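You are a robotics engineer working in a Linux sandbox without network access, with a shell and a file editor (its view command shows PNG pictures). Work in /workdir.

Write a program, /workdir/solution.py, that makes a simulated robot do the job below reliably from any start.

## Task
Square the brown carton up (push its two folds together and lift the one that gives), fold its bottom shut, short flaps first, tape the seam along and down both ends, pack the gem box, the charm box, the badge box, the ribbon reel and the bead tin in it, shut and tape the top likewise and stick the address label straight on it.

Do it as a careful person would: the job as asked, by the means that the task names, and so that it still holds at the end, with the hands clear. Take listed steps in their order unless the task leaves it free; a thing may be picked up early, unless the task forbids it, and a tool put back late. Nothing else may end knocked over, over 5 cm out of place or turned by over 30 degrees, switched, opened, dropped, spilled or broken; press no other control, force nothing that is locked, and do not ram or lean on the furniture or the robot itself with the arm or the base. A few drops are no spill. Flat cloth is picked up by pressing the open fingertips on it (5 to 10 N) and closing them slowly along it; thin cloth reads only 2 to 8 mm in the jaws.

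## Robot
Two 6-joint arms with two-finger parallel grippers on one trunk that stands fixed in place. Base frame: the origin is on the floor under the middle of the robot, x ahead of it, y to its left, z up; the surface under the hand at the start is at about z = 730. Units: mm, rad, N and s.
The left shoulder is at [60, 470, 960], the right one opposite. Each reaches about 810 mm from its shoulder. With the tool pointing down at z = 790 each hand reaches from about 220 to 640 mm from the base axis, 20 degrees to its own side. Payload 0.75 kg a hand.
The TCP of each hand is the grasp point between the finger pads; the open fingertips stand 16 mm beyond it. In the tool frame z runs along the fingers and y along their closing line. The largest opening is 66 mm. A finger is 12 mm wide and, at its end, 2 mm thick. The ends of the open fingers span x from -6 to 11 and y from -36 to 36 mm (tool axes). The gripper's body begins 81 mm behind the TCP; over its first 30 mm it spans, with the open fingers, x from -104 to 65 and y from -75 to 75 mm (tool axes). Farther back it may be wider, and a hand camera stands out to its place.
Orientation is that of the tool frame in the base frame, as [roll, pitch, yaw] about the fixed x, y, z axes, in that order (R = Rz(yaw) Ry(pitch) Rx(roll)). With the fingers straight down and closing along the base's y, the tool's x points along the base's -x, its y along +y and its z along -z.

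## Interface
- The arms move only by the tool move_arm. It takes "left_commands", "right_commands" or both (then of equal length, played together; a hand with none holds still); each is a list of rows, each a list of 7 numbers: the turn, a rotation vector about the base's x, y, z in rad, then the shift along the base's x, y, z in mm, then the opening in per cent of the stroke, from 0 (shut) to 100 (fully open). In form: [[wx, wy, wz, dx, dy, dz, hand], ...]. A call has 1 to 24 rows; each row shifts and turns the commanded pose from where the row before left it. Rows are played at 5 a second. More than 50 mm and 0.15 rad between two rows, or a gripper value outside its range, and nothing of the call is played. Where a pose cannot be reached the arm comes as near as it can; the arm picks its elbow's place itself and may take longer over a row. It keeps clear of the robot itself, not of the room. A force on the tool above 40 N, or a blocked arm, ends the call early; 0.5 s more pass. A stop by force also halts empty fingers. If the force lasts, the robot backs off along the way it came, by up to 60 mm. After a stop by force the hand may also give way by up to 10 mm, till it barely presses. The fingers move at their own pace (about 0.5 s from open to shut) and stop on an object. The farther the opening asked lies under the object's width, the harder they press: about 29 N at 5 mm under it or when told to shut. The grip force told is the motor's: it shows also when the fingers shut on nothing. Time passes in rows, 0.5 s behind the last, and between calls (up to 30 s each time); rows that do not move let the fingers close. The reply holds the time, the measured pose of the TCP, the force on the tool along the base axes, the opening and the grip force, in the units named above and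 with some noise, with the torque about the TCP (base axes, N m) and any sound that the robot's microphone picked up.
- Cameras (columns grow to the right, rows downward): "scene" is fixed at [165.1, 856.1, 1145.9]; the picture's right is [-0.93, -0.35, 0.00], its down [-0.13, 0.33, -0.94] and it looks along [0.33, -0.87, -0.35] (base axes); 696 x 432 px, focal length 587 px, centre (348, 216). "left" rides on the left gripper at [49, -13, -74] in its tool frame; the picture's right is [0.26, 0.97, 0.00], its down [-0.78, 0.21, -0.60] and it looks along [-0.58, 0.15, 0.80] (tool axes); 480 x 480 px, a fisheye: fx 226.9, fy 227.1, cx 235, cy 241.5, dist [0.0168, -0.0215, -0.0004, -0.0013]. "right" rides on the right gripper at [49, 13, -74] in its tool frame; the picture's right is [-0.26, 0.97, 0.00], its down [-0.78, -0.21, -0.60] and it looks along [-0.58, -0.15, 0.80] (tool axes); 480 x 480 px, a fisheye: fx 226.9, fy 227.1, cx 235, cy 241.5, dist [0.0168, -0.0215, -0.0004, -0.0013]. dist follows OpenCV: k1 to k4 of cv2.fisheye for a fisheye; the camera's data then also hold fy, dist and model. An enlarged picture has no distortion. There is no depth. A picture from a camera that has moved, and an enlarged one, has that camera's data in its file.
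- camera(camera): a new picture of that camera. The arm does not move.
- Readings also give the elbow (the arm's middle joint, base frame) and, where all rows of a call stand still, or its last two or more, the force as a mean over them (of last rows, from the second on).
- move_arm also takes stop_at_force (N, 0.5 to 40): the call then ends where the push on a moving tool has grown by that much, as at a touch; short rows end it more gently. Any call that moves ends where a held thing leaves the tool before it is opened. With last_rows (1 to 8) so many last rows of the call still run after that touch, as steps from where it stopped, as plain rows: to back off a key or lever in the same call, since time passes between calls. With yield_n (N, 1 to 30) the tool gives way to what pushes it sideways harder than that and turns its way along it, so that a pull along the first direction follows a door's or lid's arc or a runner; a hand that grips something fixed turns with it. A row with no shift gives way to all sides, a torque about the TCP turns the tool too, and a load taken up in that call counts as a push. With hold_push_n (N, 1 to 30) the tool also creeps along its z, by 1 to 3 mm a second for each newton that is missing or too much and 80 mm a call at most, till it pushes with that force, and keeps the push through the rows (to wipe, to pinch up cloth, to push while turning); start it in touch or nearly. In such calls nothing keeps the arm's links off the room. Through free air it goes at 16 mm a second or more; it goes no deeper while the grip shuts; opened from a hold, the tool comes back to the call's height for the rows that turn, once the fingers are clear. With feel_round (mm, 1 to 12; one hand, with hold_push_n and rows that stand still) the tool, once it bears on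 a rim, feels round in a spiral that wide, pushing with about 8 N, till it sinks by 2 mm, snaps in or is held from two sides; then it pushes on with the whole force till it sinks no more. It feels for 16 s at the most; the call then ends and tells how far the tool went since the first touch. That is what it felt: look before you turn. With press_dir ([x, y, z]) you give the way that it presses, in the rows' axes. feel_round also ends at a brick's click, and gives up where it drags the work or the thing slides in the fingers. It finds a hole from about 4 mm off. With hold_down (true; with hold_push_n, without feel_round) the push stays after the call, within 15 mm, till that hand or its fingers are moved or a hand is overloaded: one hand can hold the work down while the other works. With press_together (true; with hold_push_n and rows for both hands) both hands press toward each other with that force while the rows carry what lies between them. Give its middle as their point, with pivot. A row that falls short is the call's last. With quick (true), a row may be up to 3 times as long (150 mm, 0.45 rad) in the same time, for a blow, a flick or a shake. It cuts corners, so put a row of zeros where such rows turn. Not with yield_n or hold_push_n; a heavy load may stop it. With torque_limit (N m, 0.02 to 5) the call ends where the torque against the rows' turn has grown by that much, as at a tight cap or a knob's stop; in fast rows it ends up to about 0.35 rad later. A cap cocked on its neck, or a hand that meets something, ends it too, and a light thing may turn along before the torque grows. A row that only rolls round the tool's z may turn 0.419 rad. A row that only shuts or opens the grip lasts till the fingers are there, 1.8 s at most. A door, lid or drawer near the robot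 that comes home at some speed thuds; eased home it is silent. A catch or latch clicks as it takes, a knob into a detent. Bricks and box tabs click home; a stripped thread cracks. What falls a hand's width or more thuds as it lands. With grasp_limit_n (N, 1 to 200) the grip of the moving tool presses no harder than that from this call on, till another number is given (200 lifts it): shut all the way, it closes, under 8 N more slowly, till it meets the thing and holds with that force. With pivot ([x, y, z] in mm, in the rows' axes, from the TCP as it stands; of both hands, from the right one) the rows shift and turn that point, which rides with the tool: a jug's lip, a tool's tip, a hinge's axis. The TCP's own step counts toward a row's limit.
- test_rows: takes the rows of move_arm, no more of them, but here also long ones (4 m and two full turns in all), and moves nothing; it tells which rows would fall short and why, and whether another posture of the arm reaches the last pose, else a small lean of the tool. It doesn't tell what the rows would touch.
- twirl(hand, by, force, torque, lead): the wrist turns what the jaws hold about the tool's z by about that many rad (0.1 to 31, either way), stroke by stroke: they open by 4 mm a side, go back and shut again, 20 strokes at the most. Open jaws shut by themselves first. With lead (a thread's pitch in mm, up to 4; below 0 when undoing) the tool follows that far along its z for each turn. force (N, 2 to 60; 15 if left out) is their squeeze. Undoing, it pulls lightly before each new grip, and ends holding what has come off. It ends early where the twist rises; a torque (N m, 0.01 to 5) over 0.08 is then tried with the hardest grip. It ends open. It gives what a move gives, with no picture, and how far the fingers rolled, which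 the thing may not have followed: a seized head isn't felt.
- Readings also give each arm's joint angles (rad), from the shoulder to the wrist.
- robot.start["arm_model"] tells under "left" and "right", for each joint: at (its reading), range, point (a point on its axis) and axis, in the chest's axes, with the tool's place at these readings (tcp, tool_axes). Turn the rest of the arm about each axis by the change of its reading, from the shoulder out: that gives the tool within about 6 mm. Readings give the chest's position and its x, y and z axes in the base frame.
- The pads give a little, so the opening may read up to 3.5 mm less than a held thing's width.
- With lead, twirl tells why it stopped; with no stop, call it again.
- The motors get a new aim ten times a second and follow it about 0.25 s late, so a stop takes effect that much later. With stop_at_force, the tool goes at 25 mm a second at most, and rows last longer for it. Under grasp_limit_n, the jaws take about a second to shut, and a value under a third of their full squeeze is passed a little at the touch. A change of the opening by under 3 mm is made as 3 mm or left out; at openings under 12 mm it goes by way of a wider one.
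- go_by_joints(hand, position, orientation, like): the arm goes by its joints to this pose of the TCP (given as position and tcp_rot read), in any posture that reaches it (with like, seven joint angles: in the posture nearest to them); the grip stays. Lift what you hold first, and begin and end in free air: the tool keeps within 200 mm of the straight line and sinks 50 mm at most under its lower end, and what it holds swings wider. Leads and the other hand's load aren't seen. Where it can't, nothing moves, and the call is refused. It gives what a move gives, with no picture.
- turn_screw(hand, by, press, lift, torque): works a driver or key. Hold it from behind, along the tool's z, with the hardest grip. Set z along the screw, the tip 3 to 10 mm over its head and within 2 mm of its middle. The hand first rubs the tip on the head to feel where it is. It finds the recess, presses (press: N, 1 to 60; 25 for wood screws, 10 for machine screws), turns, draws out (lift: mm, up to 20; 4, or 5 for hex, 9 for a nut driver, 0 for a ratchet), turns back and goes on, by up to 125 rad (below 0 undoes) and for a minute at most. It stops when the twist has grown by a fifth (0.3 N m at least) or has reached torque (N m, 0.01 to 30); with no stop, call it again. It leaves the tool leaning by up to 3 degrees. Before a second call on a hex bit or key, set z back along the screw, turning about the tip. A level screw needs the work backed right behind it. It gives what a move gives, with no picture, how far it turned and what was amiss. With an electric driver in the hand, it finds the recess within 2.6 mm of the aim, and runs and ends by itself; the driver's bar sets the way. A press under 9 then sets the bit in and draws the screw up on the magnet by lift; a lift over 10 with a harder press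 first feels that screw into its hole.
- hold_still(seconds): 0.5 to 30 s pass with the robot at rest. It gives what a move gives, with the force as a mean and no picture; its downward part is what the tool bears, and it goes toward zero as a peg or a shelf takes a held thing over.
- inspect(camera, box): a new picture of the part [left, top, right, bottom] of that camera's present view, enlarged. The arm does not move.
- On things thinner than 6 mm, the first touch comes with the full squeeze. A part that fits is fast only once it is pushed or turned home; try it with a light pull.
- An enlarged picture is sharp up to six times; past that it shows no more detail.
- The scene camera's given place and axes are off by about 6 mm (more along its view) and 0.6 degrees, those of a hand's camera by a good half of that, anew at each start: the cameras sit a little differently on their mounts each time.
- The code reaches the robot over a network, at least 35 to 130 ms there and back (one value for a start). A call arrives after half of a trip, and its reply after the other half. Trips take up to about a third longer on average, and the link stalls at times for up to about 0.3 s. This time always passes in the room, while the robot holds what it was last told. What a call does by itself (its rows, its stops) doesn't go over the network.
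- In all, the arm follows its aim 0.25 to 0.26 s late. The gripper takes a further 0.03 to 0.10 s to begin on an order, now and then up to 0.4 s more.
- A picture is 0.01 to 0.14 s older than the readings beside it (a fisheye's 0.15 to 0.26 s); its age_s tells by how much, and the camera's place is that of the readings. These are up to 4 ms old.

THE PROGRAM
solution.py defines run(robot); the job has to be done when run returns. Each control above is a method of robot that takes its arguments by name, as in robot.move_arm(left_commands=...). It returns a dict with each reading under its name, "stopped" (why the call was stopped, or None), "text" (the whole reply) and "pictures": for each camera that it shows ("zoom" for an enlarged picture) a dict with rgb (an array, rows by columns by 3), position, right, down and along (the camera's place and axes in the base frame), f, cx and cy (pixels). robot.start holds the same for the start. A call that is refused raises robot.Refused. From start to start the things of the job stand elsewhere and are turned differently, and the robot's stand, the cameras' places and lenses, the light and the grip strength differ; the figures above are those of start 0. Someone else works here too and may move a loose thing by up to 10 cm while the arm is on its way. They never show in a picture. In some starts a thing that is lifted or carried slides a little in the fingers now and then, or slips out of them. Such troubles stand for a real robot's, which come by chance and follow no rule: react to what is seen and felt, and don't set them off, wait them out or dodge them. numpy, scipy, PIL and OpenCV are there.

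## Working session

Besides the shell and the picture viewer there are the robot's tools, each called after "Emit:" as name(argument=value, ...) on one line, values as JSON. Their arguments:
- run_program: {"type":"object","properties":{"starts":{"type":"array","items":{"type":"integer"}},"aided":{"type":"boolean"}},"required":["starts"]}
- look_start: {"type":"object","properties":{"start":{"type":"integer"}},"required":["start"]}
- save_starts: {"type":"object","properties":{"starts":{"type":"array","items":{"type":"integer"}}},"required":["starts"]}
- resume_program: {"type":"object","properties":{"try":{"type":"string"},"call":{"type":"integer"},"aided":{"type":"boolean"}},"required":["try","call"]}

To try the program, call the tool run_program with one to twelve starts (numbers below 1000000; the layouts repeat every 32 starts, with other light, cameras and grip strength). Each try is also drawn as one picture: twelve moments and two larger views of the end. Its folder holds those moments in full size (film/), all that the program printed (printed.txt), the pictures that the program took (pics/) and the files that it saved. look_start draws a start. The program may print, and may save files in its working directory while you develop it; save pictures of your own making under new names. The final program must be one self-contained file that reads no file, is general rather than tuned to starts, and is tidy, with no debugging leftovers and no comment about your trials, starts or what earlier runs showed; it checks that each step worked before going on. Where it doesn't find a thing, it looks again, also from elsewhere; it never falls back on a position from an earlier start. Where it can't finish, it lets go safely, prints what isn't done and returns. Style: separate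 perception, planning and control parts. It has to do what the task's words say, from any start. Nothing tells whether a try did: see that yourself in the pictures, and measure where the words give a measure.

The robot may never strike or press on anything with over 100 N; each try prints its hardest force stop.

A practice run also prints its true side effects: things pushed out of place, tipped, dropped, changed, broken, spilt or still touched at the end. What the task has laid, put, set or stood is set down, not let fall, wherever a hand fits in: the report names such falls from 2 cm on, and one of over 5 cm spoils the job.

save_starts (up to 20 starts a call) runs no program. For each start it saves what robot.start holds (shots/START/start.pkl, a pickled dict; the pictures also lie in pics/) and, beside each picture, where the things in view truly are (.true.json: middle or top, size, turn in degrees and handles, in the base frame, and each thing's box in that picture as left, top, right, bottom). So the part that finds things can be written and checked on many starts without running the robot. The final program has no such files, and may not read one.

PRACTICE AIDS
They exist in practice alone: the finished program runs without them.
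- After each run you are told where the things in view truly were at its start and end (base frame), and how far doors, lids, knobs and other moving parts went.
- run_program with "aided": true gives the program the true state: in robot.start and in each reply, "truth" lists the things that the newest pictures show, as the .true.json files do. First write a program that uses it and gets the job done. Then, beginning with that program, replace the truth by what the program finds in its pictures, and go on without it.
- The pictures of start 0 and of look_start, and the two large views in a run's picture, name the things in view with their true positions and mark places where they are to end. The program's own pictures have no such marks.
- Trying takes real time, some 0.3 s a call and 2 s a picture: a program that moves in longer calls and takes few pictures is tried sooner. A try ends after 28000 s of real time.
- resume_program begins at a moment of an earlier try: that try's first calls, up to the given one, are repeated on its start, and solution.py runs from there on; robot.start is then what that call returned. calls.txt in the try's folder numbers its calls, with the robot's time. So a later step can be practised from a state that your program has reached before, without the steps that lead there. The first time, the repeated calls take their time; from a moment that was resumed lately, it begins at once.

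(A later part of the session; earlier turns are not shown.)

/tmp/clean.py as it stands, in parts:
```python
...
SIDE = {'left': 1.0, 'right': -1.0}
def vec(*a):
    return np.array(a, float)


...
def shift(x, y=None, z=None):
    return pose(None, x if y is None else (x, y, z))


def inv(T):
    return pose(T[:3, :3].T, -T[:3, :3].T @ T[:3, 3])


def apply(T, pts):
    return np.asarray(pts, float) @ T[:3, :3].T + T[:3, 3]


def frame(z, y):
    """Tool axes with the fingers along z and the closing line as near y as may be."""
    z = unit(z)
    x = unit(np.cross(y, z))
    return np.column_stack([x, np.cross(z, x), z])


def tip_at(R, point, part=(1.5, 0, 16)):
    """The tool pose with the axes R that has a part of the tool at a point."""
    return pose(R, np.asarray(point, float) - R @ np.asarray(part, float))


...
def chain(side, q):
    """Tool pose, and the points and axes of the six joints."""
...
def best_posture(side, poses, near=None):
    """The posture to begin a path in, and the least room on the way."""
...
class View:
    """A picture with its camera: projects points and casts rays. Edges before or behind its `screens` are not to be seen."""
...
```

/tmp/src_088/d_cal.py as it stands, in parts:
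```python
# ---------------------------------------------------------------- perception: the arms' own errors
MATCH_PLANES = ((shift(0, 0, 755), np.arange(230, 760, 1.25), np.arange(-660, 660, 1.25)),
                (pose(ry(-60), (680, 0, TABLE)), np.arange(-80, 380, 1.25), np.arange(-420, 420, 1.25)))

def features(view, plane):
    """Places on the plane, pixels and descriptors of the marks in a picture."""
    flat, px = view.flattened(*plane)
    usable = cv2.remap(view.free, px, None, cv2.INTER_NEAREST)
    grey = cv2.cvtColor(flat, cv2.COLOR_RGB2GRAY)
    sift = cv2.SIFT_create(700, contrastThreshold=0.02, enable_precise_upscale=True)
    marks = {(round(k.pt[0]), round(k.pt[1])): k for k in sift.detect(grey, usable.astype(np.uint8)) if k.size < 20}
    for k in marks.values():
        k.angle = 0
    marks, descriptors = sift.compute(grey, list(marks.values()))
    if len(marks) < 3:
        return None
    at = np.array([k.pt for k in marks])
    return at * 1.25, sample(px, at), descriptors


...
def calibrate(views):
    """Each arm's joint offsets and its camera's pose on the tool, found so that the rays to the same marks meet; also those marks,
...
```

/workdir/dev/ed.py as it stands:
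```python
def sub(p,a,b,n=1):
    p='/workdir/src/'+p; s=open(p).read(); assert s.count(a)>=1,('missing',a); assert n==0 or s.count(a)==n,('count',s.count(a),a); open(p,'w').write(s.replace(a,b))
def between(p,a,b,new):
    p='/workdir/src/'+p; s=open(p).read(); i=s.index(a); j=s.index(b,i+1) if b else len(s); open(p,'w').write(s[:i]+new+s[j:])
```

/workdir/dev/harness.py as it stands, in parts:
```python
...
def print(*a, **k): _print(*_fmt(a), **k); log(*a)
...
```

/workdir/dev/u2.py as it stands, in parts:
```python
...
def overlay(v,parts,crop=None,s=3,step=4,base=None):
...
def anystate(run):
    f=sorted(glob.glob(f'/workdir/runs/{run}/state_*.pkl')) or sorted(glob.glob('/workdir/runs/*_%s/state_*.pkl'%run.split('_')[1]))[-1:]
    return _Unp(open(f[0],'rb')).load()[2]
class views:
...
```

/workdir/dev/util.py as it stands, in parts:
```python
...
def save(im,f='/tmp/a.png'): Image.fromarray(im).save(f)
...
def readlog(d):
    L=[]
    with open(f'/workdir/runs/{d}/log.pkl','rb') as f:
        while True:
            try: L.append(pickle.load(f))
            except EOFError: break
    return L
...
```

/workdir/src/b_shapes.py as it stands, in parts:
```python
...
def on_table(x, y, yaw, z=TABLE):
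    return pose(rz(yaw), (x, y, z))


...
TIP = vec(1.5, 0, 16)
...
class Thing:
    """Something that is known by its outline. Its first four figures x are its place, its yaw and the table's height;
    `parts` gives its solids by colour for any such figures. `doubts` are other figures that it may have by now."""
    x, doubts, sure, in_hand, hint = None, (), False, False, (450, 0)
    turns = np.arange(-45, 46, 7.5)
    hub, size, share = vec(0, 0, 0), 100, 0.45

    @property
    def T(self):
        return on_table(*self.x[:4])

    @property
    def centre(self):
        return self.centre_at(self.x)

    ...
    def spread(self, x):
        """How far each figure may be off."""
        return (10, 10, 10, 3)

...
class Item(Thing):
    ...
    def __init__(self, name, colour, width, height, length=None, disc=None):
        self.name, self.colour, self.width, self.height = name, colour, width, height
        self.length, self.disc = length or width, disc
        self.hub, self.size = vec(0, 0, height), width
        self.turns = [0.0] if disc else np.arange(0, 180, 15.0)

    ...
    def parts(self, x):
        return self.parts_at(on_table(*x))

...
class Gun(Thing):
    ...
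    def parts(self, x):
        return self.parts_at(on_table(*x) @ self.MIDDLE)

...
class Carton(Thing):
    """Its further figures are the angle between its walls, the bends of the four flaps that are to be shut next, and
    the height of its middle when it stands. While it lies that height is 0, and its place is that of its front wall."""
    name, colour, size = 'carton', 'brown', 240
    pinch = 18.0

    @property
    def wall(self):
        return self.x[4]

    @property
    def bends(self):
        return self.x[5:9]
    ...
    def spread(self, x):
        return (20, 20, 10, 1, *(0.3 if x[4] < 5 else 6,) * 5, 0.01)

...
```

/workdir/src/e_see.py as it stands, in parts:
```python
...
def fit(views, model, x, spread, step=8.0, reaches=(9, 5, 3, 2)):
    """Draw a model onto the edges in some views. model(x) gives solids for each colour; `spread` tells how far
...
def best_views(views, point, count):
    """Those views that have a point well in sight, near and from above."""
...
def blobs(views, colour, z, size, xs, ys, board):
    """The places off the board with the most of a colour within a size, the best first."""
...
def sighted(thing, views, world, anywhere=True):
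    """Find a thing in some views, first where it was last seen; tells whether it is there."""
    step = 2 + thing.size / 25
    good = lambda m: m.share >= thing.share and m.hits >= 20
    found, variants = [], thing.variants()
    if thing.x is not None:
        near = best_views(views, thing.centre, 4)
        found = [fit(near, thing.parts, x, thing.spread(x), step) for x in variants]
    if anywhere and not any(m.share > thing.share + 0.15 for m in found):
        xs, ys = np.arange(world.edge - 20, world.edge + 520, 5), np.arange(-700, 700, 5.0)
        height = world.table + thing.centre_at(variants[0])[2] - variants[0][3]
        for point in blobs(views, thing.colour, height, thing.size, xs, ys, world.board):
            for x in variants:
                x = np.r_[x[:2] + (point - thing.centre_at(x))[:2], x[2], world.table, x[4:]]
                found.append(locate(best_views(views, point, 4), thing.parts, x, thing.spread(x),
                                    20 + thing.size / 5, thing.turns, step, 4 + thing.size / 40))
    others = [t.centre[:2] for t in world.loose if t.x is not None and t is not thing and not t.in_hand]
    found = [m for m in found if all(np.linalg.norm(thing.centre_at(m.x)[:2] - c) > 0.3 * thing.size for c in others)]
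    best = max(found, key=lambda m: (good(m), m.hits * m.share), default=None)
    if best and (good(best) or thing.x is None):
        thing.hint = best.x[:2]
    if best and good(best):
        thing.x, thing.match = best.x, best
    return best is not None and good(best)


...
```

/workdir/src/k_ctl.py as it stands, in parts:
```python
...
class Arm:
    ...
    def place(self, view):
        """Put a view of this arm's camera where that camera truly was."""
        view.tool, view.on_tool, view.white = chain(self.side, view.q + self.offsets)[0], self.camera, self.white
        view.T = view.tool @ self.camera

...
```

View /tmp/a.png

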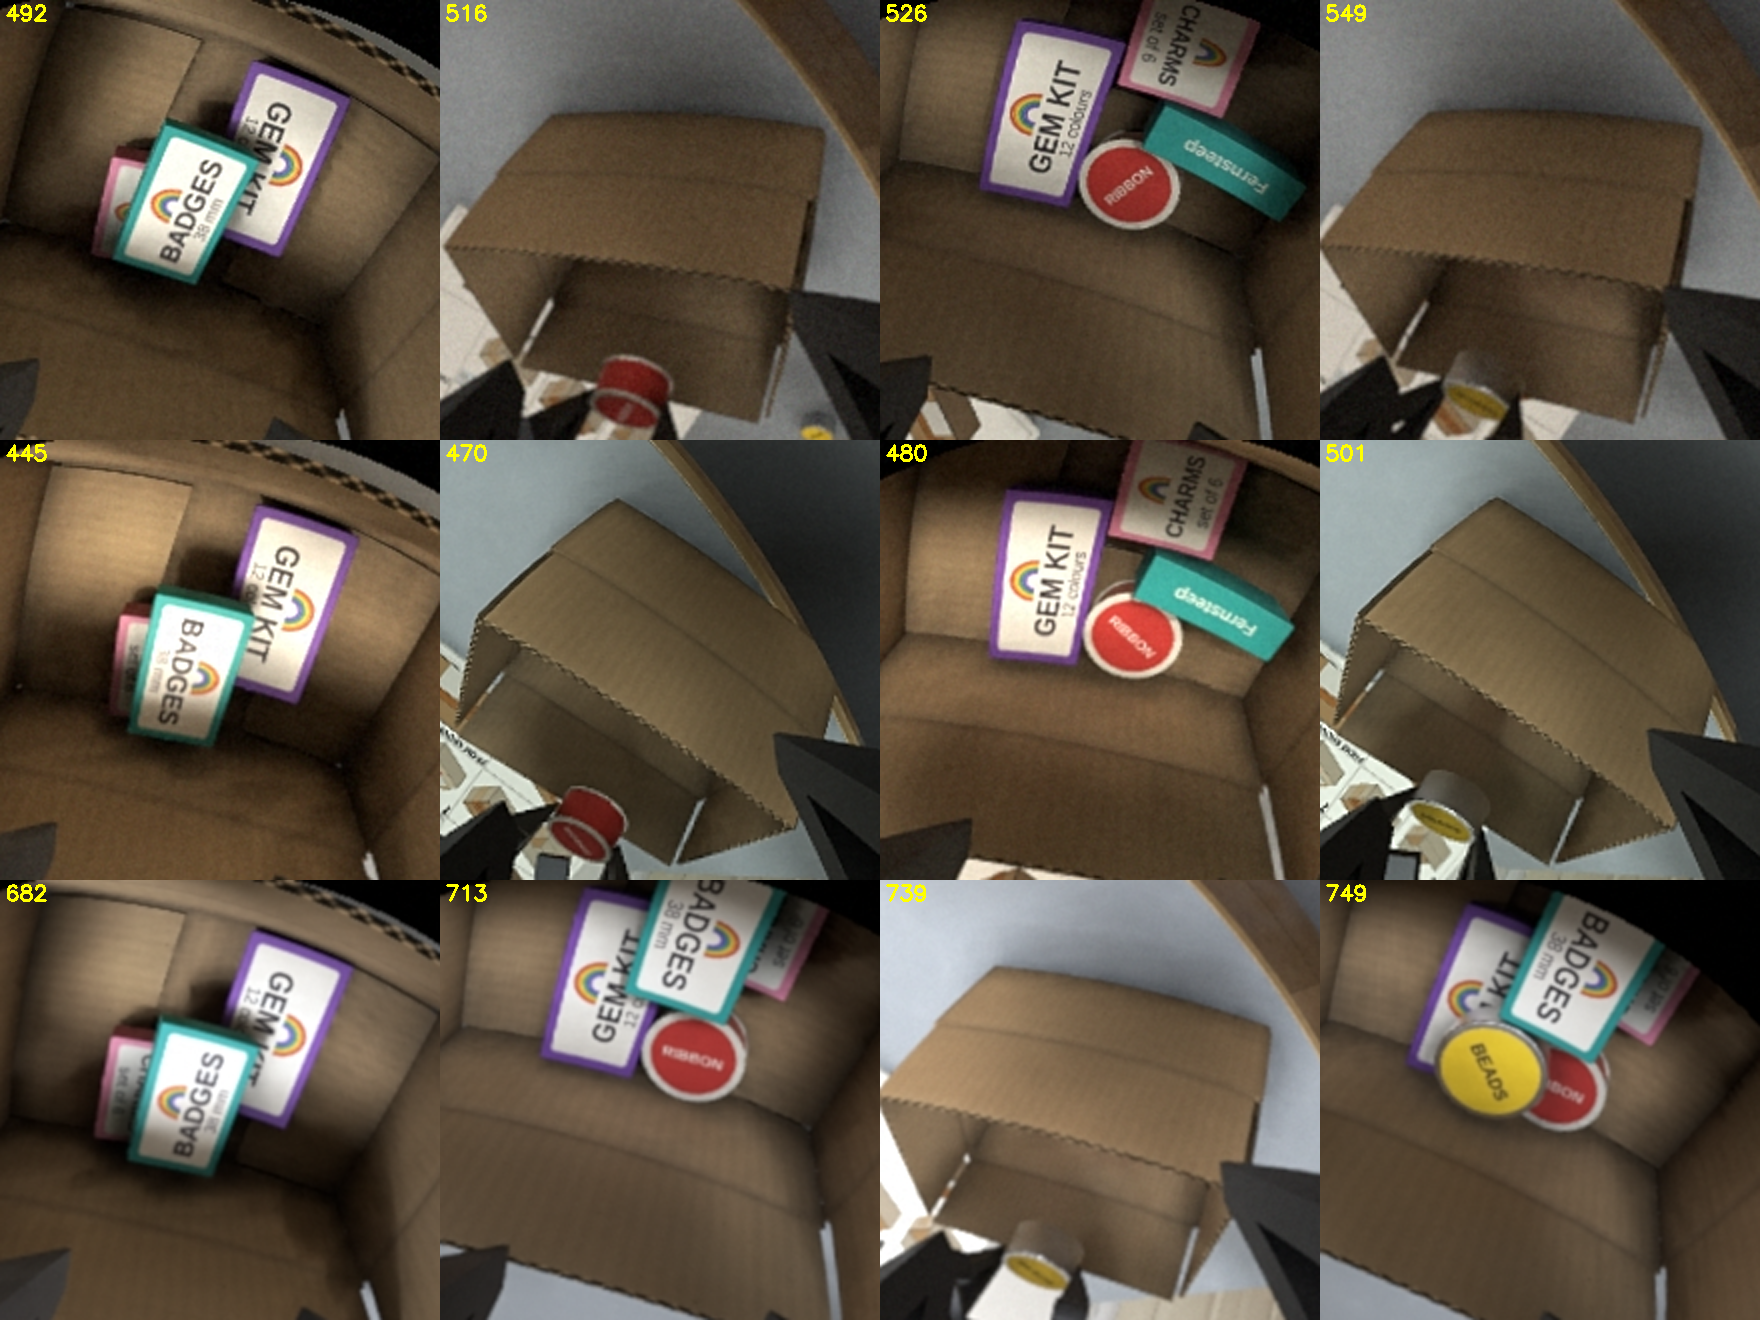

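```bash
cd /workdir/runs; for r in 088_* 089_* 092_* 093_*; do echo "== $r"; grep -h "ledge\|lower layer" $r/log.txt | cut -c1-110 | head -34; done; grep -h "left the tool\|slipped\|thud\|was moved\|askew\|missed" 08[4-9]*/log.txt 09*/log.txt | grep -v fold_short | cut -c1-150
```

```text
== 088_start0
[127]    ledge -1.78 -2.0 6.84 [-112.1  -12.9    8.6]
[134]    ledge -1.78 0.0 -0.43 [-117.2  -10.1    1.3]
== 088_start2
[125]    ledge -0.31 -2.0 6.79 [-112.3  -14.4   10. ]
[131]    ledge -0.31 0.0 3.92 [-113.3  -12.6    7.2]
[138]    ledge -0.31 2.0 -3.57 [-119.   -12.3   -0.3]
[143]    ledge -0.31 0.7 -3.56 [-116.2  -10.2   -0.4]
[150]    ledge -0.31 -0.6 -3.49 [-118.3  -11.1   -0.3]
[155]    ledge -0.31 -1.9 -0.71 [-113.6  -11.9    2.5]
[196]    ledge 0.15 -2.0 6.64 [-112.7  -13.6   10.4]
[203]    ledge 0.15 0.0 -0.62 [-116.8  -11.3    3.1]
[280]    ledge -0.22 -2.0 6.87 [-112.6  -11.9   10.2]
[286]    ledge -0.22 0.0 -0.79 [-117.3  -10.9    2.5]
== 088_start20
[140]    ledge -0.71 -2.0 6.54 [-111.2  -11.6    9.4]
[146]    ledge -0.71 0.0 -3.67 [-120.3   -9.7   -0.8]
[153]    ledge -0.71 -1.3 -0.8 [-114.1   -6.3    2. ]
== 088_start3
[142]    ledge 2.04 -2.0 7.02 [-112.8  -14.2   12.6]
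[148]    ledge 2.04 0.0 6.86 [-112.6  -12.    12.5]
[155]    ledge 2.04 2.0 -0.64 [-118.4  -10.6    5. ]
== 089_start20
[103]    ledge -0.67 -2.0 6.31 [-111.   -12.5    9.2]
[110]    ledge -0.67 0.0 -3.6 [-119.2   -9.5   -0.7]
[117]    ledge -0.67 -1.3 -0.9 [-113.5   -9.8    2. ]
== 092_start10
[117]    ledge -0.27 -2.0 6.39 [-109.2  -13.5    9.7]
[121]    ledge -0.27 0.0 -3.24 [-117.   -10.1    0. ]
[128]    ledge -0.27 -1.3 -3.12 [-116.8   -9.3    0.1]
[135]    ledge -0.27 -2.6 -3.56 [-114.9   -9.    -0.3]
[142]    ledge -0.27 -3.9 -3.31 [-113.6  -10.1   -0.1]
[149]    ledge -0.27 -5.2 -3.19 [-112.1   -8.     0.1]
[156]    ledge -0.27 -6.5 -3.37 [-112.8   -9.2   -0.1]
[163]    ledge -0.27 -7.8 -3.41 [-109.9  -10.7   -0.2]
[163] the lower layer was not felt; backing off
[163]      at [163] square_carton:1985 open_folds:1965 pin_ledge:1953
[205]    ledge 0.78 -2.0 6.77 [-109.6  -12.7   11.1]
[210]    ledge 0.78 0.0 -0.67 [-116.    -9.5    3.7]
[250]    ledge 1.19 -2.0 6.64 [-110.6  -12.7   11.4]
[254]    ledge 1.19 0.0 -0.23 [-117.4  -10.9    4.5]
== 092_start15
[118]    ledge -1.66 -2.0 6.53 [-112.8  -13.4    8.4]
[125]    ledge -1.66 0.0 -3.45 [-118.5   -9.9   -1.6]
[132]    ledge -1.66 -1.3 -3.55 [-118.   -12.7   -1.7]
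[139]    ledge -1.66 -2.6 -0.4 [-113.5  -10.3    1.5]
== 092_start2
[112]    ledge 0.58 -2.0 6.67 [-113.9  -13.2   10.8]
[119]    ledge 0.58 0.0 -0.72 [-116.   -11.5    3.4]
== 092_start23
[121]    ledge 0.46 -2.0 6.59 [-113.4  -12.9   10.6]
[126]    ledge 0.46 0.0 -0.84 [-117.2  -10.1    3.2]
== 092_start29
[128]    ledge 0.55 -2.0 6.84 [-113.7  -14.2   11. ]
[133]    ledge 0.55 0.0 6.06 [-114.   -13.4   10.2]
[140]    ledge 0.55 2.0 -3.4 [-120.3  -10.5    0.7]
[146]    ledge 0.55 0.7 -3.64 [-120.1  -12.6    0.4]
[151]    ledge 0.55 -0.6 -0.58 [-114.4  -10.3    3.5]
== 092_start4
== 093_start15
[123]    ledge -0.97 -1.5 6.67 [-112.8  -12.5    9.3]
[127]    ledge -0.97 0.0 5.73 [-114.8  -12.3    8.3]
[134]    ledge -0.97 1.5 -3.76 [-120.9  -11.3   -1.2]
[139]    ledge -0.97 -3.0 6.31 [-110.2  -12.4    8.9]
[145]    ledge -0.97 -1.5 -3.65 [-118.6   -9.8   -1.1]
[151]    ledge -0.97 -6.0 6.52 [-108.1  -11.3    9.1]
[158]    ledge -0.97 -4.5 -3.75 [-115.5   -7.8   -1.2]
[164]    ledge -0.97 -9.0 6.56 [-103.   -13.4    9.2]
[164] the lower layer was not felt; backing off
[164]      at [164] square_carton:1991 open_folds:1971 pin_ledge:1959
[193]    ledge -0.38 -1.5 6.21 [-112.7  -13.1    9.4]
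[199]    ledge -0.38 0.0 5.03 [-114.8  -12.     8.2]
[204]    ledge -0.38 1.5 -4.21 [-120.6  -10.5   -1. ]
[210]    ledge -0.38 -3.0 5.91 [-109.8  -13.7    9.1]
[216]    ledge -0.38 -1.5 -4.11 [-117.9  -10.2   -1. ]
[222]    ledge -0.38 -6.0 5.94 [-107.2  -12.3    9.1]
[228]    ledge -0.38 -4.5 -4.1 [-114.7  -10.6   -1. ]
[232]    ledge -0.38 -9.0 5.98 [-106.   -12.7    9.1]
[232] the lower layer was not felt; backing off
[232]      at [232] square_carton:1991 open_folds:1971 pin_ledge:1959
[264]    ledge -0.82 -1.5 6.91 [-112.5  -14.7    9.7]
[271]    ledge -0.82 0.0 -3.6 [-120.6  -10.4   -0.9]
[277]    ledge -0.82 -4.5 6.67 [-108.5  -13.4    9.4]
[284]    ledge -0.82 -3.0 -0.73 [-113.6  -12.2    2. ]
== 093_start23
[120]    ledge 0.04 -1.5 6.75 [-114.4  -12.1   10.3]
[125]    ledge 0.04 0.0 6.3 [-114.2  -13.3    9.9]
[132]    ledge 0.04 1.5 -0.62 [-115.7  -10.9    3. ]
== 093_start29
[129]    ledge -0.19 -1.5 6.54 [-112.9  -13.5    9.9]
[136]    ledge -0.19 0.0 -0.65 [-115.8   -9.3    2.7]
[180]    ledge 0.43 -1.5 6.73 [-112.   -11.9   10.7]
[186]    ledge 0.43 0.0 -0.83 [-116.5  -10.7    3.1]
[843]    [843] heard: thud <persist:1779 stick_label:2120 go:1604>
[557]    [557] STOP stopped in row 13 (left hand): the held thing left the tool <pack:2214 pack_item:2194 go:1685>
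[557]    [557] heard: thud k:2214 pack_item:2194 go:1685>
[385]    [385] STOP stopped in row 6 (right hand): the held thing left the tool <shut_carton:2130 tape_seam:2069 take_gun:2060>
[494]    [494] STOP stopped in row 7 (left hand): the held thing left the tool <pack:2214 pack_item:2194 go:1685>
[520]    [520] STOP stopped in row 3 (left hand): the held thing left the tool <pack:2306 pack_item:2285 take_item:2269>
```

```bash
cd /workdir/runs; grep -l "left the tool.*\(pack\|take_gun\|label\|carry\|lead\)" */log.txt; for r in $(grep -l "left the tool.*\(pack\|take_gun\)" */log.txt); do echo "== $r"; grep -B3 -A12 "left the tool.*\(pack\|take_gun\)" $r | cut -c1-170; done; ls | tail -32 | tr '\n' ' '
```

```text
088_start0/log.txt
088_start2/log.txt
088_start3/log.txt
092_start15/log.txt
== 088_start0/log.txt
[544] ribbon reel [420 305  -1 733] 1.00 err [2.5 1.9] -28.7
[548] ribbon reel [419 306   0 734] 1.00 err [1.1 2.6] -28.4
[554] pick ribbon reel 20.35 50.6 [2.4 1.  0.7]
[557]    [557] STOP stopped in row 13 (left hand): the held thing left the tool <pack:2214 pack_item:2194 go:1685>
[557]    [557] heard: thud k:2214 pack_item:2194 go:1685>
[557] the grip was lost; backing off
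[557]      at [557] pack_item:2194 fly:1696 go:1685 swing:1647
[569] carton [376  30 153 732  86   0   0  -1   2  47] 0.78 err [4.1 3.4 2.4] 0.0 | BBF=90 BTF=-2 BW=90 FBF=90 FTF=1 LBF=90 LTF=0 LW=90 RBF=90 RTF=-0 RW=90
[575] ribbon reel [392 235  -2 732] 1.00 err [3.2 1.9] 14.1
[578] ribbon reel [392 235  -2 733] 1.00 err [2.6 1.6] 13.5
[582] ribbon reel [391 236  -3 733] 1.00 err [1.6 2.9] 13.5
[586] pick ribbon reel 22.31 50.4 [-1.   0.7 -2.8]
[591]    held [-3.8 -0.4 -0.9  0.6  0.  -0. ] 1.0
[594] carton [374  32 154 732  88  -1  -1   0   2  47] 0.90 err [4.9 2.7 2.4] 0.7 | BBF=90 BTF=-2 BW=90 FBF=90 FTF=1 LBF=90 LTF=0 LW=90 RBF=90 RTF=-0 RW=90
[603] ribbon reel [369  81  72 740] 0.99 err [4.3 0.8] -29.3
[603]    in ribbo 6 True [-0.1 -0.1 -0.1]
== 088_start2/log.txt
[375] tape gun [ 517 -280    2  730] 0.93 err [ 5.7 -0.5] 0.8
[379] tape gun [ 512 -281    1  732] 0.75 err [ 1.3 -1.1] 0.3
[384] gun width 21.6
[385]    [385] STOP stopped in row 6 (right hand): the held thing left the tool <shut_carton:2130 tape_seam:2069 take_gun:2060>
[385] the grip was lost; backing off
[385]      at [385] take_gun:2060 move:1587
[392] tape gun [ 517 -288    1  730] 0.91 err [ 5.8 -7.6] -0.0
[396] tape gun [ 514 -288    0  731] 0.86 err [ 2.7 -0.8] 0.3
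[401] gun width 22.0
[405]    gun 0.92 [-1.  -0.6  8.1]
[411] far [-111.4   -2.8   -1.1]
[412]    [412] heard: rip, rip ut_carton:2130 tape_seam:2083>
[417]    [417] heard: snap ut_carton:2130 tape_seam:2088>
[418] top [47.6  2.7 62.9]
[428] near [ 68.  -11.3  41.8]
[446] carton [309  37 160 732  93  90  90  84  90 121] 0.74 err [ 2.  -0.2  1.6] -0.4 | BBF=90 BTF=0 BW=88 FBF=87 FTF=-1 LBF=90 LTF=0 LW=92 RBF=90 RTF=0 RW=92
== 088_start3/log.txt
[483] ribbon reel [527 385   0 729] 1.00 err [1.1 2.2] -13.8
[487] ribbon reel [525 385   1 731] 1.00 err [-0.6  1.9] -13.1
[491] pick ribbon reel 26.78 50.4 [-0.5 -0.6  0.4]
[494]    [494] STOP stopped in row 7 (left hand): the held thing left the tool <pack:2214 pack_item:2194 go:1685>
[494] the grip was lost; backing off
[494]      at [494] pack_item:2194 fly:1696 go:1685 swing:1647
[506] carton [410  44 129 730  87   1   0  -1   3  47] 0.82 err [ 2.9  1.1 -0.3] 0.2 | BBF=90 BTF=-1 BW=88 FBF=90 FTF=1 LBF=90 LTF=1 LW=92 RBF=90 RTF=0 RW=92
[512] ribbon reel [500 230  -1 729] 1.00 err [1.8 1.5] -31.1
[515] ribbon reel [499 230  -1 729] 1.00 err [1.4 1.3] -31.3
[519] ribbon reel [498 231  -1 731] 1.00 err [0.1 2.2] -31.3
[525] pick ribbon reel 27.56 50.4 [ 1.   0.4 -1.1]
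[530]    held [-1.7 -0.2  0.1  1.2  0.4 -0.2] 1.0
[533] carton [410  44 129 730  88  -2   0  -1   4  47] 0.91 err [ 1.9  2.7 -0.2] 0.2 | BBF=90 BTF=-1 BW=88 FBF=90 FTF=1 LBF=90 LTF=1 LW=92 RBF=90 RTF=0 RW=92
[544] ribbon reel [425  90  51 737] 0.90 err [2.1 0.9] 23.0
[544]    in ribbo 8 True [-0.2  1.3 -0.3]
[550] bead tin [420 258  -3 731] 0.99 err [0.9 1. ] -0.1
== 092_start15/log.txt
[504] carton [329 -28 105 730  88  -4   0   1  -1  47] 0.76 err [7.4 3.9 0.3] 0.2 | BBF=90 BTF=0 BW=90 FBF=90 FTF=0 LBF=90 LTF=-0 LW=90 RBF=90 RTF=-0 RW=90
[510] gem box [340 148 173 728] 0.79 err [ 8.5 -0.6] 0.0
[514] gem box [341 149 173 728] 0.89 err [9.7 0.5] -0.2
[520]    [520] STOP stopped in row 3 (left hand): the held thing left the tool <pack:2306 pack_item:2285 take_item:2269>
[520] the grip was lost; backing off
[520]      at [520] pack_item:2285 take_item:2269 fingers:1655
[533] carton [327 -30 106 731  88   1  -3   1  -2  47] 0.73 err [5.3 1.5 0.6] 1.5 | BBF=90 BTF=0 BW=90 FBF=90 FTF=0 LBF=90 LTF=-0 LW=90 RBF=90 RTF=-0 RW=90
[539] NOT SEEN gem box
[542] NOT SEEN gem box
[545] NOT SEEN gem box
[548] NOT SEEN gem box
[551] NOT SEEN gem box
[554] NOT SEEN gem box
[557] NOT SEEN gem box
[560] NOT SEEN gem box
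[563] NOT SEEN gem box
072_start3 073_start1 074_start1 075_start1 076_start1 077_start1 078_start1 079_start1 080_start1 081_start1 082_start1 083_start1 084_start1 085_start1 086_start1 087_start1 088_start0 088_start2 088_start20 088_start3 089_start20 090_start20 091_start20 092_start10 092_start15 092_start2 092_start23 092_start29 092_start4 093_start15 093_start23 093_start29 
```

```bash
cd /workdir/dev; sed -i 's/^rss(.views.)/for v in W: v.screens=()\nrss("views"); features(W[0],MATCH_PLANES[0]); rss("one")/; s/,t.x\[:3\]); /,t.x)/' m1.py; python3 m1.py; head -30 ../runs/093_start29/log.txt | cut -c1-150
```

```text
import 95 47336 1
views 134 86012 1
one 245 119936 1
cal 275 195972 15
edge 275 195972 15
carton True [468.24  37.25   5.34 729.4    1.97  -0.     0.02   0.     0.01   0.  ]
tape gun True [ 450.47 -285.85    1.28  730.5 ]
gem box False None
charm box True [360.12 420.76  22.2  730.46]
ribbon reel True [566.91 429.58  -2.23 729.89]
bead tin True [469.57 448.81   1.61 730.22]
badge box True [337.83 237.94 187.52 732.13]
address label True [ 397.98 -440.84    1.14  730.35]
seen 275 195972 19
[84] NOT SEEN gem box
[87] NOT SEEN gem box
[90] NOT SEEN gem box
[93] gem box [417 322  -2 731] 0.56 err [ 3.  -4.5] -0.7
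[94] == survey 94 (cpu 14) [468  37   5   2]
[94]    table 730.4 E 245 gun [ 450.5 -285.8] label [ 398.  -440.8    1.1] shares [ 9.5  9.5  5.6 10.   9.3 10.   9.3  9.7]
[101] carton [468  37   5 730   2   0   0   0   0   0] 0.90 err [ 4.  -5.6 -0. ] -0.8 | BBF=0 BTF=0 BW=178 FBF=0 FTF=0 LBF=0 LTF=0 LW=2 RBF=-0 RTF=-0
[113] carton [461 101   2 731   2   0   0   0   0   0] 0.92 err [ 4.8 -5.6  0.5] -0.5 | BBF=0 BTF=0 BW=178 FBF=0 FTF=0 LBF=0 LTF=0 LW=2 RBF=-0 RTF=-0
[129]    ledge -0.19 -1.5 6.54 [-112.9  -13.5    9.9]
[136]    ledge -0.19 0.0 -0.65 [-115.8   -9.3    2.7]
[154] carton [463  98   4 731   2   0   0   0   0   0] 0.94 err [ 5.5 -5.7  0.4] -0.2 | BBF=0 BTF=0 BW=178 FBF=-0 FTF=0 LBF=0 LTF=0 LW=2 RBF=-0 RTF=-0
[160] carton [463  99   4 730   2   0   0   0   0   0] 0.92 err [ 5.1 -5.4  0.2] -0.2 | BBF=0 BTF=0 BW=178 FBF=-0 FTF=0 LBF=0 LTF=0 LW=2 RBF=-0 RTF=-0
[180]    ledge 0.43 -1.5 6.73 [-112.   -11.9   10.7]
[186]    ledge 0.43 0.0 -0.83 [-116.5  -10.7    3.1]
[204] carton [463 102   5 730  91   0   1  -1   5   0] 0.80 err [ 2.5 -4.3  0.2] -0.4 | BBF=-1 BTF=0 BW=88 FBF=0 FTF=0 LBF=1 LTF=0 LW=92 RBF=2 RTF=-0 
[205] == square 205 (cpu 6) [463 102   5  91]
[205] spot [415 -60 144  92  23  46  50  49  45  40  51  65  30  36]
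[205] carry right 12.78
[223] carton [417 -57 144 730  91   2  -4   0   1 121] 0.78 err [ 3.  -2.9  0.4] -0.2 | BBF=-1 BTF=0 BW=90 FBF=0 FTF=0 LBF=1 LTF=0 LW=90 RBF=1 RTF=-0 
[224] == stand 224 (cpu 3) [417 -57 144  91]
[231]    short [1.9 5.8 1.7] [-8.8  4.4  3.1]
[233]    [233] STOP stopped in row 3 (left hand): the held thing left the tool <shut_carton:2245 fold_short_flaps:2088>
[235]    pinch [18.7, 19.4]
[245] carton [413 -63 139 731  89  81  85  -2   0 121] 0.83 err [ 4.7 -5.9  1.2] -0.5 | BBF=-1 BTF=1 BW=90 FBF=-1 FTF=0 LBF=88 LTF=0 LW=90 RBF=89 RTF=
[250]    near [ 1.   1.2 -1.2]
[251]    near [ 1.   0.1 -0.5]
[252]    near [ 0.8 -0.1  0.3]
[253]    near [0.7 0.1 1.4]
[254]    near [0.7 0.2 2.1]
[267] hold [3.9 4.5 3.1]
```

```bash
cd /workdir/dev; cat > m2.py <<'E'
import resource
from u2 import *
def survey_views(run):
    V=views(run); ns=list(V)[:26]; W=[V[n] for n in ns]
    for v,n in zip(W,ns):
        V.c.reply=V.L[n][1]; v.T=View(v.pic).T; v.on_tool=inv(V.c.arm[v.side].read)@v.T; v.screens=()
    return V,W
if __name__=='__main__':
  for run in sys.argv[1:]:
    V,W=survey_views(run)
    found,marks,rays=calibrate(W)
    print(run,rays,resource.getrusage(resource.RUSAGE_SELF).ru_maxrss//1024, round(time.process_time()))
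    for s in SIDE:
        q=best_posture(s,[tip_at(frame((0,0,-1),(0,1,0)),(430,50*SIDE[s],800))])[0]
        a=V.c.arm[s]; print('  ',s,chain(s,q+found[s][0])[0][:3,3]-chain(s,q+a.offsets)[0][:3,3])
E
cat > ed1.py <<'E'
from ed import *
sub('d_cal.py', """MATCH_PLANES = ((shift(0, 0, 755), np.arange(230, 760, 1.25), np.arange(-660, 660, 1.25)),
""", """MATCH_PLANES = (*((shift(0, 0, 755), np.arange(230, 760, 1.25), np.arange(y, y + 690, 1.25)) for y in (-660, -30)),
""")
sub('d_cal.py', "SIFT_create(700,", "SIFT_create(500,")
E
python3 ed1.py; python3 m2.py 093_start29 093_start23 093_start15
```

```text
093_start29 6227 234 13
   left [ 0.02  0.11 -0.08]
   right [ 0.09 -0.09 -0.17]
093_start23 9457 234 26
   left [ 0.09  0.06 -0.1 ]
   right [ 0.04 -0.05 -0.04]
093_start15 7574 243 37
   left [ 0.01  0.   -0.02]
   right [-0.07  0.06  0.06]
```

```bash
cd /workdir/dev; cat > m3.py <<'E'
from m2 import *
V,W=survey_views('093_start29')
for v in W: V.c.arm[v.side].place(v)
w=V.c.world; thing=[t for t in w.items if 'gem' in t.name][0]
xs, ys = np.arange(w.edge - 20, w.edge + 520, 5), np.arange(-700, 700, 5.0)
print(blobs(W,'purple',758,50,xs,ys,w.board))
p=vec(415,326,758); B=best_views(W,p,4); x=vec(415,326,-1,730)
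m=fit(B,thing.parts,x,thing.spread(x),4); print(m.x,m.hits,m.share)
save(tile([overlay(v,thing.parts(m.x),360,4) for v in B]+[overlay(v,thing.parts(m.x),360,4,base='purple') for v in B],4))
E
python3 m3.py
```

```text
[array([380., 325., 758.])]
[422.22 322.42  -1.69 729.77] 287 0.8516320474777448
```

View /tmp/a.png

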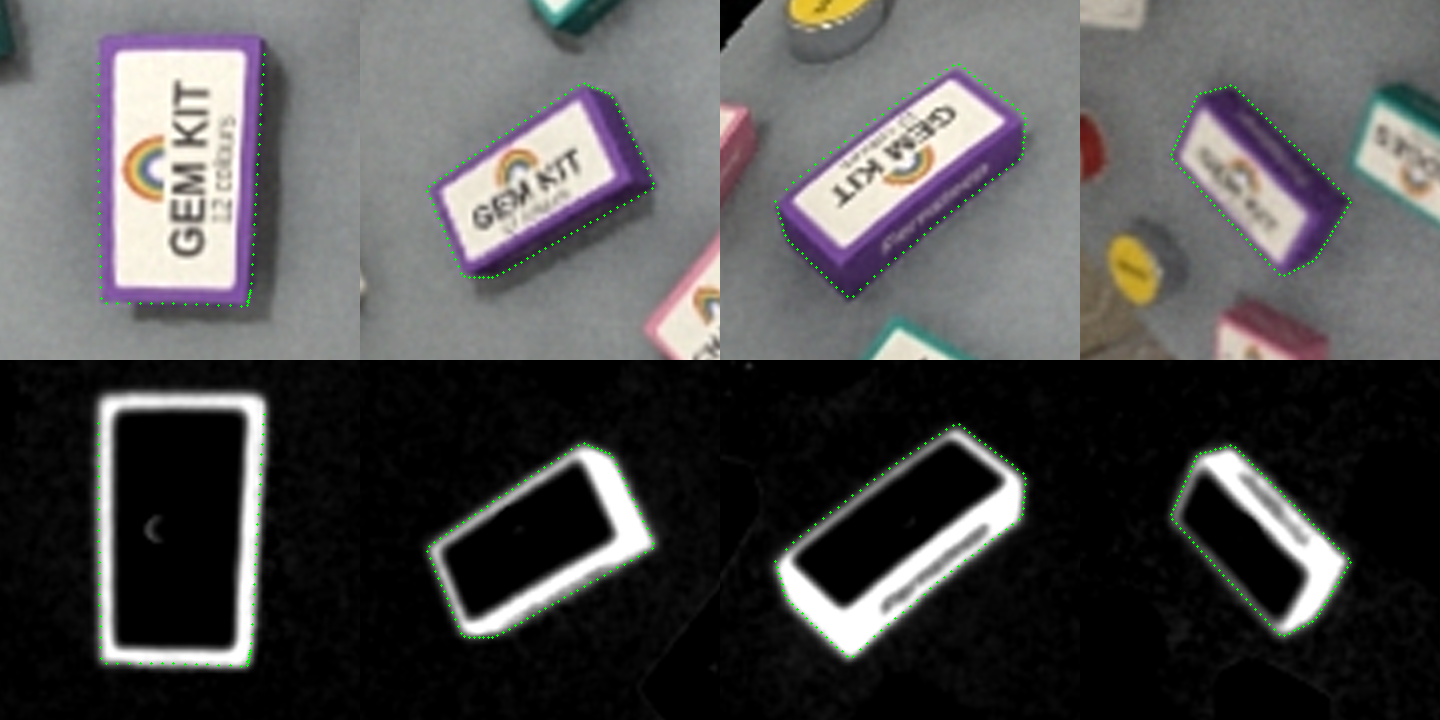

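```bash
cd /workdir/dev; cat > ed1.py <<'E'
from ed import *
sub('b_shapes.py', "    hub, size, share = vec(0, 0, 0), 100, 0.45\n", "    hub, size, span, share = vec(0, 0, 0), 100, 40, 0.45\n")
sub('b_shapes.py', "        self.hub, self.size = vec(0, 0, height), width\n", "        self.hub, self.size, self.span = vec(0, 0, height), width, 10 + self.length / 2\n")
sub('b_shapes.py', "    name, colour, size = 'carton', 'brown', 240\n", "    name, colour, size, span = 'carton', 'brown', 240, 68\n")
sub('e_see.py', "20 + thing.size / 5, thing.turns", "thing.span, thing.turns")
E
python3 ed1.py; cat > m4.py <<'E'
from u2 import *
def show(run,x,a,b):
    c=anystate(run); C=on_table(*x); last={}
    for n,name,kw,r in readlog(run):
        last={**last,**r}
        if a<=n<=b:
            c.reply=last; print(n,name[:5],len(kw.get('right_commands',[])),len(kw.get('left_commands',[])),'L',apply(inv(C)@c.arm['left'].at,TIP),np.array(last['left_force']),'R',apply(inv(C)@c.arm['right'].at,(7,0,16)),np.array(last['right_force']))
np.set_printoptions(precision=0,suppress=True)
show('093_start29',(461,101,2,731),114,146); print()
show('093_start29',(463,99,4,730),165,196)
E
python3 m4.py
```

```text
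114 move_ 0 11 L [ 22. 377. 421.] [ 6. -1.  5.] R [ -83. -190.  199.] [ 7.  7. -1.]
115 move_ 17 0 L [ 22. 377. 421.] [ 6. -1.  4.] R [ -58. -276.   76.] [-0.  0.  2.]
116 move_ 0 13 L [-136.   -9.   97.] [-3.  8.  2.] R [ -59. -277.   76.] [1. 0. 3.]
117 move_ 2 2 L [-136.   -9.   37.] [-3.  8.  5.] R [ -59. -276.   25.] [0. 1. 3.]
118 move_ 3 0 L [-136.  -10.   37.] [-2.  6.  4.] R [ -56. -269.   13.] [-8. -1. 13.]
119 move_ 2 0 L [-136.  -10.   36.] [-2.  6.  4.] R [ -56. -270.   12.] [-6.  1. 17.]
120 move_ 2 0 L [-136.  -10.   36.] [-3.  6.  4.] R [ -56. -269.   12.] [-2.  4. 18.]
121 move_ 2 0 L [-136.  -10.   36.] [-2.  6.  5.] R [ -57. -270.   12.] [-4.  6. 20.]
122 move_ 0 1 L [-111.   -8.   19.] [-3.  8.  5.] R [ -57. -270.   12.] [-5.  6. 21.]
123 move_ 0 1 L [-110.   -9.   15.] [-3.  8.  5.] R [ -57. -270.   12.] [-4.  6. 21.]
124 move_ 0 2 L [-112.  -11.   16.] [ 0. -1.  3.] R [ -57. -270.   12.] [-4.  6. 21.]
125 move_ 0 2 L [-111.  -11.   16.] [ 3. -9. -7.] R [ -57. -270.   12.] [-5.  6. 21.]
126 move_ 0 4 L [-109.  -12.   10.] [-6. 10. 14.] R [ -57. -271.   12.] [-4.  5. 21.]
127 move_ 0 1 L [-115.  -11.   15.] [ 4. -8. -8.] R [ -57. -271.   12.] [-4.  5. 21.]
128 move_ 0 1 L [-115.  -11.   12.] [-1.  5.  4.] R [ -57. -271.   12.] [-3.  5. 22.]
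129 move_ 0 4 L [-113.  -14.   10.] [-6. 12. 18.] R [ -57. -271.   12.] [-3.  6. 21.]
130 move_ 0 1 L [-116.  -11.   16.] [ 4. -6. -8.] R [ -57. -271.   12.] [-4.  5. 22.]
131 move_ 0 1 L [-116.  -13.   14.] [0. 0. 4.] R [ -57. -271.   12.] [-3.  5. 22.]
132 move_ 0 2 L [-117.   -9.   10.] [-2.  7.  4.] R [ -57. -271.   12.] [-3.  5. 21.]
133 move_ 0 2 L [-116.  -13.   14.] [ 0. -3. -6.] R [ -57. -271.   12.] [-3.  6. 22.]
134 move_ 0 2 L [-116.  -10.   12.] [-2.  4.  4.] R [ -57. -271.   12.] [-3.  5. 22.]
135 move_ 0 4 L [-116.  -10.    3.] [-4. 10. 11.] R [ -57. -271.   12.] [-4.  5. 22.]
136 move_ 0 3 L [-116.  -10.    2.] [ 3. -1. 14.] R [ -57. -271.   12.] [-3.  6. 22.]
137 move_ 6 0 L [-116.   -9.    3.] [ 1.  2. 14.] R [ -55. -266.    3.] [-8. -7. 17.]
138 move_ 24 0 L [-116.   -9.    3.] [ 1.  2. 15.] R [ -54. -121.  121.] [-9. -9.  2.]
139 move_ 10 0 L [-116.   -9.    3.] [ 0.  2. 15.] R [-52. -35.  77.] [ -9. -10.   4.]
140 move_ 24 0 L [-116.   -9.    3.] [ 2.  2. 15.] R [ -56. -203.  104.] [10.  8. -3.]
141 move_ 22 0 L [-117.  -10.    3.] [ 0.  2. 14.] R [-53. -34.  78.] [-8. -9.  3.]
142 hold_ 0 0 L [-117.  -10.    3.] [ 1.  2. 15.] R [-52. -32.  78.] [-4. -5.  3.]
143 move_ 24 0 L [-117.  -10.    3.] [ 2.  2. 15.] R [ -56. -203.  105.] [10.  8. -3.]
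144 move_ 22 0 L [-117.  -10.    3.] [ 1.  1. 15.] R [-51. -32.  78.] [-3. -4.  3.]
145 hold_ 0 0 L [-117.  -10.    3.] [ 1.  2. 15.] R [-50. -31.  78.] [-1. -1.  2.]
146 move_ 23 0 L [-117.  -10.    3.] [ 2.  1. 15.] R [ -57. -203.  105.] [ 9.  9. -2.]

165 move_ 3 0 L [-135.   -8.   34.] [-2.  7.  5.] R [ -60. -273.    9.] [-4. -1.  6.]
166 move_ 2 0 L [-135.   -8.   34.] [-3.  7.  4.] R [ -60. -273.    9.] [-4. -1.  6.]
167 move_ 2 0 L [-135.   -8.   34.] [-2.  7.  4.] R [ -61. -274.    9.] [-3.  1.  8.]
168 move_ 2 0 L [-135.   -8.   34.] [-1.  6.  4.] R [ -64. -276.    7.] [-1.  1.  5.]
169 move_ 0 1 L [-111.   -6.   16.] [-5.  8.  5.] R [ -64. -276.    6.] [-2.  2.  7.]
170 move_ 0 1 L [-111.   -7.   13.] [-3.  8.  5.] R [ -64. -277.    6.] [-1.  3.  5.]
171 move_ 0 2 L [-110.  -12.   18.] [-1.  3. -5.] R [ -64. -277.    6.] [-2.  1.  5.]
172 move_ 0 2 L [-111.  -12.   17.] [ 3. -9. -8.] R [ -64. -277.    6.] [-1.  2.  6.]
173 move_ 0 2 L [-110.   -9.   17.] [ 2. -9. -6.] R [ -65. -277.    6.] [-2.  1.  7.]
174 move_ 0 4 L [-109.  -10.   11.] [-6.  9. 12.] R [ -64. -277.    6.] [-2.  3.  5.]
175 move_ 0 1 L [-115.   -9.   16.] [ 3. -8. -8.] R [ -65. -277.    6.] [-2.  2.  7.]
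176 move_ 0 1 L [-115.   -9.   14.] [0. 2. 3.] R [ -65. -277.    5.] [-2.  2.  5.]
177 move_ 0 2 L [-116.   -9.   12.] [-2.  9.  4.] R [ -65. -277.    5.] [-1.  3.  6.]
178 move_ 0 2 L [-115.  -12.   13.] [-3.  6.  3.] R [ -65. -277.    5.] [-1.  3.  6.]
179 move_ 0 2 L [-114.  -10.   15.] [  3. -11.  -7.] R [ -65. -277.    5.] [-1.  2.  6.]
180 move_ 0 4 L [-112.  -12.   11.] [-7.  9. 14.] R [ -65. -277.    5.] [-1.  1.  5.]
181 move_ 0 1 L [-114.  -10.   17.] [ 4. -8. -8.] R [ -65. -277.    5.] [-2.  2.  6.]
182 move_ 0 1 L [-114.  -11.   16.] [0. 0. 4.] R [ -65. -277.    5.] [-1.  2.  6.]
183 move_ 0 2 L [-117.   -9.   12.] [1. 0. 3.] R [ -65. -277.    5.] [-1.  2.  6.]
184 move_ 0 2 L [-117.  -10.   13.] [ 0.  1. -6.] R [ -65. -277.    5.] [-0.  2.  5.]
185 move_ 0 4 L [-117.  -11.    4.] [-3.  8.  7.] R [ -65. -277.    5.] [-0.  3.  5.]
186 move_ 0 3 L [-116.  -11.    4.] [ 4. -2.  8.] R [ -65. -277.    5.] [-1.  2.  6.]
187 move_ 6 0 L [-116.  -11.    4.] [ 4. -2. 10.] R [ -58. -270.    4.] [ -9. -14.  12.]
188 move_ 24 0 L [-117.   -9.    4.] [ 2. -1. 11.] R [ -60. -111.  152.] [-9. -9.  6.]
189 move_ 11 0 L [-117.   -9.    4.] [ 4.  0. 10.] R [-58. -23. 100.] [-11. -14.   4.]
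190 move_ 24 0 L [-117.  -10.    4.] [ 2.  0. 11.] R [ -61. -192.  121.] [10.  9. -4.]
191 move_ 22 0 L [-117.  -10.    4.] [ 2. -0. 12.] R [-58. -24.  99.] [-10. -13.   3.]
192 hold_ 0 0 L [-117.   -9.    4.] [ 2.  0. 11.] R [-57. -24.  98.] [ -8. -10.   4.]
193 move_ 24 0 L [-117.  -10.    4.] [ 3. -1. 11.] R [ -60. -192.  121.] [ 9.  7. -3.]
194 move_ 22 0 L [-117.   -9.    4.] [ 3.  1. 11.] R [-59. -24.  98.] [-13. -17.   6.]
195 hold_ 0 0 L [-117.   -9.    4.] [ 2.  2. 11.] R [-59. -24.  98.] [-10. -13.   5.]
196 move_ 23 0 L [-117.   -9.    4.] [ 2.  1. 13.] R [ -61. -193.  122.] [10.  8. -3.]
```

```bash
cd /workdir/runs; grep -B26 -A40 "cannot reach" 093_start15/log.txt | grep -v TG | cut -c1-140
```

```text
[372] carton [427 -63 139 729  91  90  90  90  91 121] 0.79 err [ 9.8  2.5 -0.5] -0.3 | BBF=90 BTF=-0 BW=89 FBF=90 FTF=1 LBF=90 LTF=0 LW=91 
[375] tape gun [ 462 -380    1  728] 0.96 err [9.4 0.5] -0.6
[380] tape gun [ 461 -380    1  730] 0.84 err [8.3 0.7] -0.8
[385] gun width 21.9
[389]    gun 0.93 [-6.1 -1.1  6.7]
[391]    roll (-140, -48, 0) [-1.8 -2.3  0. ]
[395]    [395] heard: rip ut_carton:2249 tape_seam:2196>
[395]    roll (-124, -48, 0) [13.  -2.8 -0.3]
[397]    [397] heard: rip ut_carton:2249 tape_seam:2197>
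[397]    roll (-124, -12, 2) [15.4  0.  -3.5]
[399]    roll (-100, 24, 22) [-0.7 -1.3  0.3]
[400]    [400] heard: rip ut_carton:2249 tape_seam:2199>
[400]    roll (-100, 12, 22) [ 1.7  4.1 -2.7]
[401]    [401] heard: rip, rip ut_carton:2249 tape_seam:2200>
[401]    roll (-45, 12, 22) [-7.2  5.5 -2.4]
[404]    [404] heard: rip ut_carton:2249 tape_seam:2204>
[404]    roll (0, 12, 26.0) [-5.5  4.5 -2.1]
[405]    [405] heard: rip, rip, rip ut_carton:2249 tape_seam:2204>
[405]    roll (50, 12, 31.0) [-7.   4.  -2.2]
[406]    [406] heard: rip, rip ut_carton:2249 tape_seam:2204>
[406]    roll (100, 12, 36.0) [-5.8  3.1 -2.5]
[411]    roll (114, 12, 42) [-4.7  4.2 -2.9]
[412] the right hand cannot reach its place; backing off
[412]      at [412] shut_carton:2249 tape_seam:2209 roll:2184 move:1631
[417]    [417] heard: snap <go:1737>
[427] carton [423 -59 142 730  91  90  89  87  90 121] 0.68 err [ 7.6  1.4 -0.1] -0.3 | BBF=90 BTF=-0 BW=89 FBF=90 FTF=2 LBF=90 LTF=0 LW=91 
[430] hold [0.5 1.1 2.3]
[436] carton [427 -60 142 730  90  90  89  85  91 121] 0.73 err [ 9.1  2.7 -0.2] -0.3 | BBF=90 BTF=-0 BW=89 FBF=90 FTF=2 LBF=90 LTF=0 LW=91 
[439] tape gun [ 465 -382    1  728] 0.98 err [ 177.2 -428.2] 42.9
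[444] tape gun [ 464 -382    1  730] 0.81 err [8.2 0.9] -0.4
[449] gun width 21.9
[453]    gun 0.9 [ 7.2 -1.1 -0.5]
[455]    roll (-140, -48, 0) [-1.4 -1.9  4.3]
[459]    [459] heard: rip ut_carton:2249 tape_seam:2196>
[459]    roll (-124, -48, 0) [18.2 -6.  -2.1]
[461]    [461] heard: rip ut_carton:2249 tape_seam:2197>
[461]    roll (-124, -12, 2) [18.8 -3.2 -6.4]
[463]    roll (-100, 24, 22) [ 3.1 -2.8 -3.7]
[464]    [464] heard: rip ut_carton:2249 tape_seam:2199>
[464]    roll (-100, 12, 22) [ 2.8  3.2 -2.5]
[465]    [465] heard: rip, rip ut_carton:2249 tape_seam:2200>
[465]    roll (-45, 12, 22) [-1.3  6.7 -2. ]
[468]    [468] heard: rip ut_carton:2249 tape_seam:2204>
[468]    roll (0, 12, 26.0) [-6.   1.6 -1.9]
[469]    [469] heard: rip, rip, rip ut_carton:2249 tape_seam:2204>
[469]    roll (50, 12, 31.0) [-6.8  1.2 -2.1]
[470]    [470] heard: rip, rip ut_carton:2249 tape_seam:2204>
[470]    roll (100, 12, 36.0) [-5.   1.  -2.5]
[475]    roll (114, 12, 42) [-3.8  3.  -3.8]
[478]    roll (130, -10, 65) [ 5.1 -1.4  0.5]
[480]    [480] heard: rip ut_carton:2249 tape_seam:2212>
[480]    roll (124, -10, 65) [-15.5  -0.6  -4.3]
[482]    [482] heard: rip ut_carton:2249 tape_seam:2215>
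[482]    roll (124, -46, 57) [-18.    0.1  -1.6]
[484]    [484] heard: rip ut_carton:2249 tape_seam:2215>
[484]    roll (124, -10, 65) [-19.6   2.6  -3.9]
```

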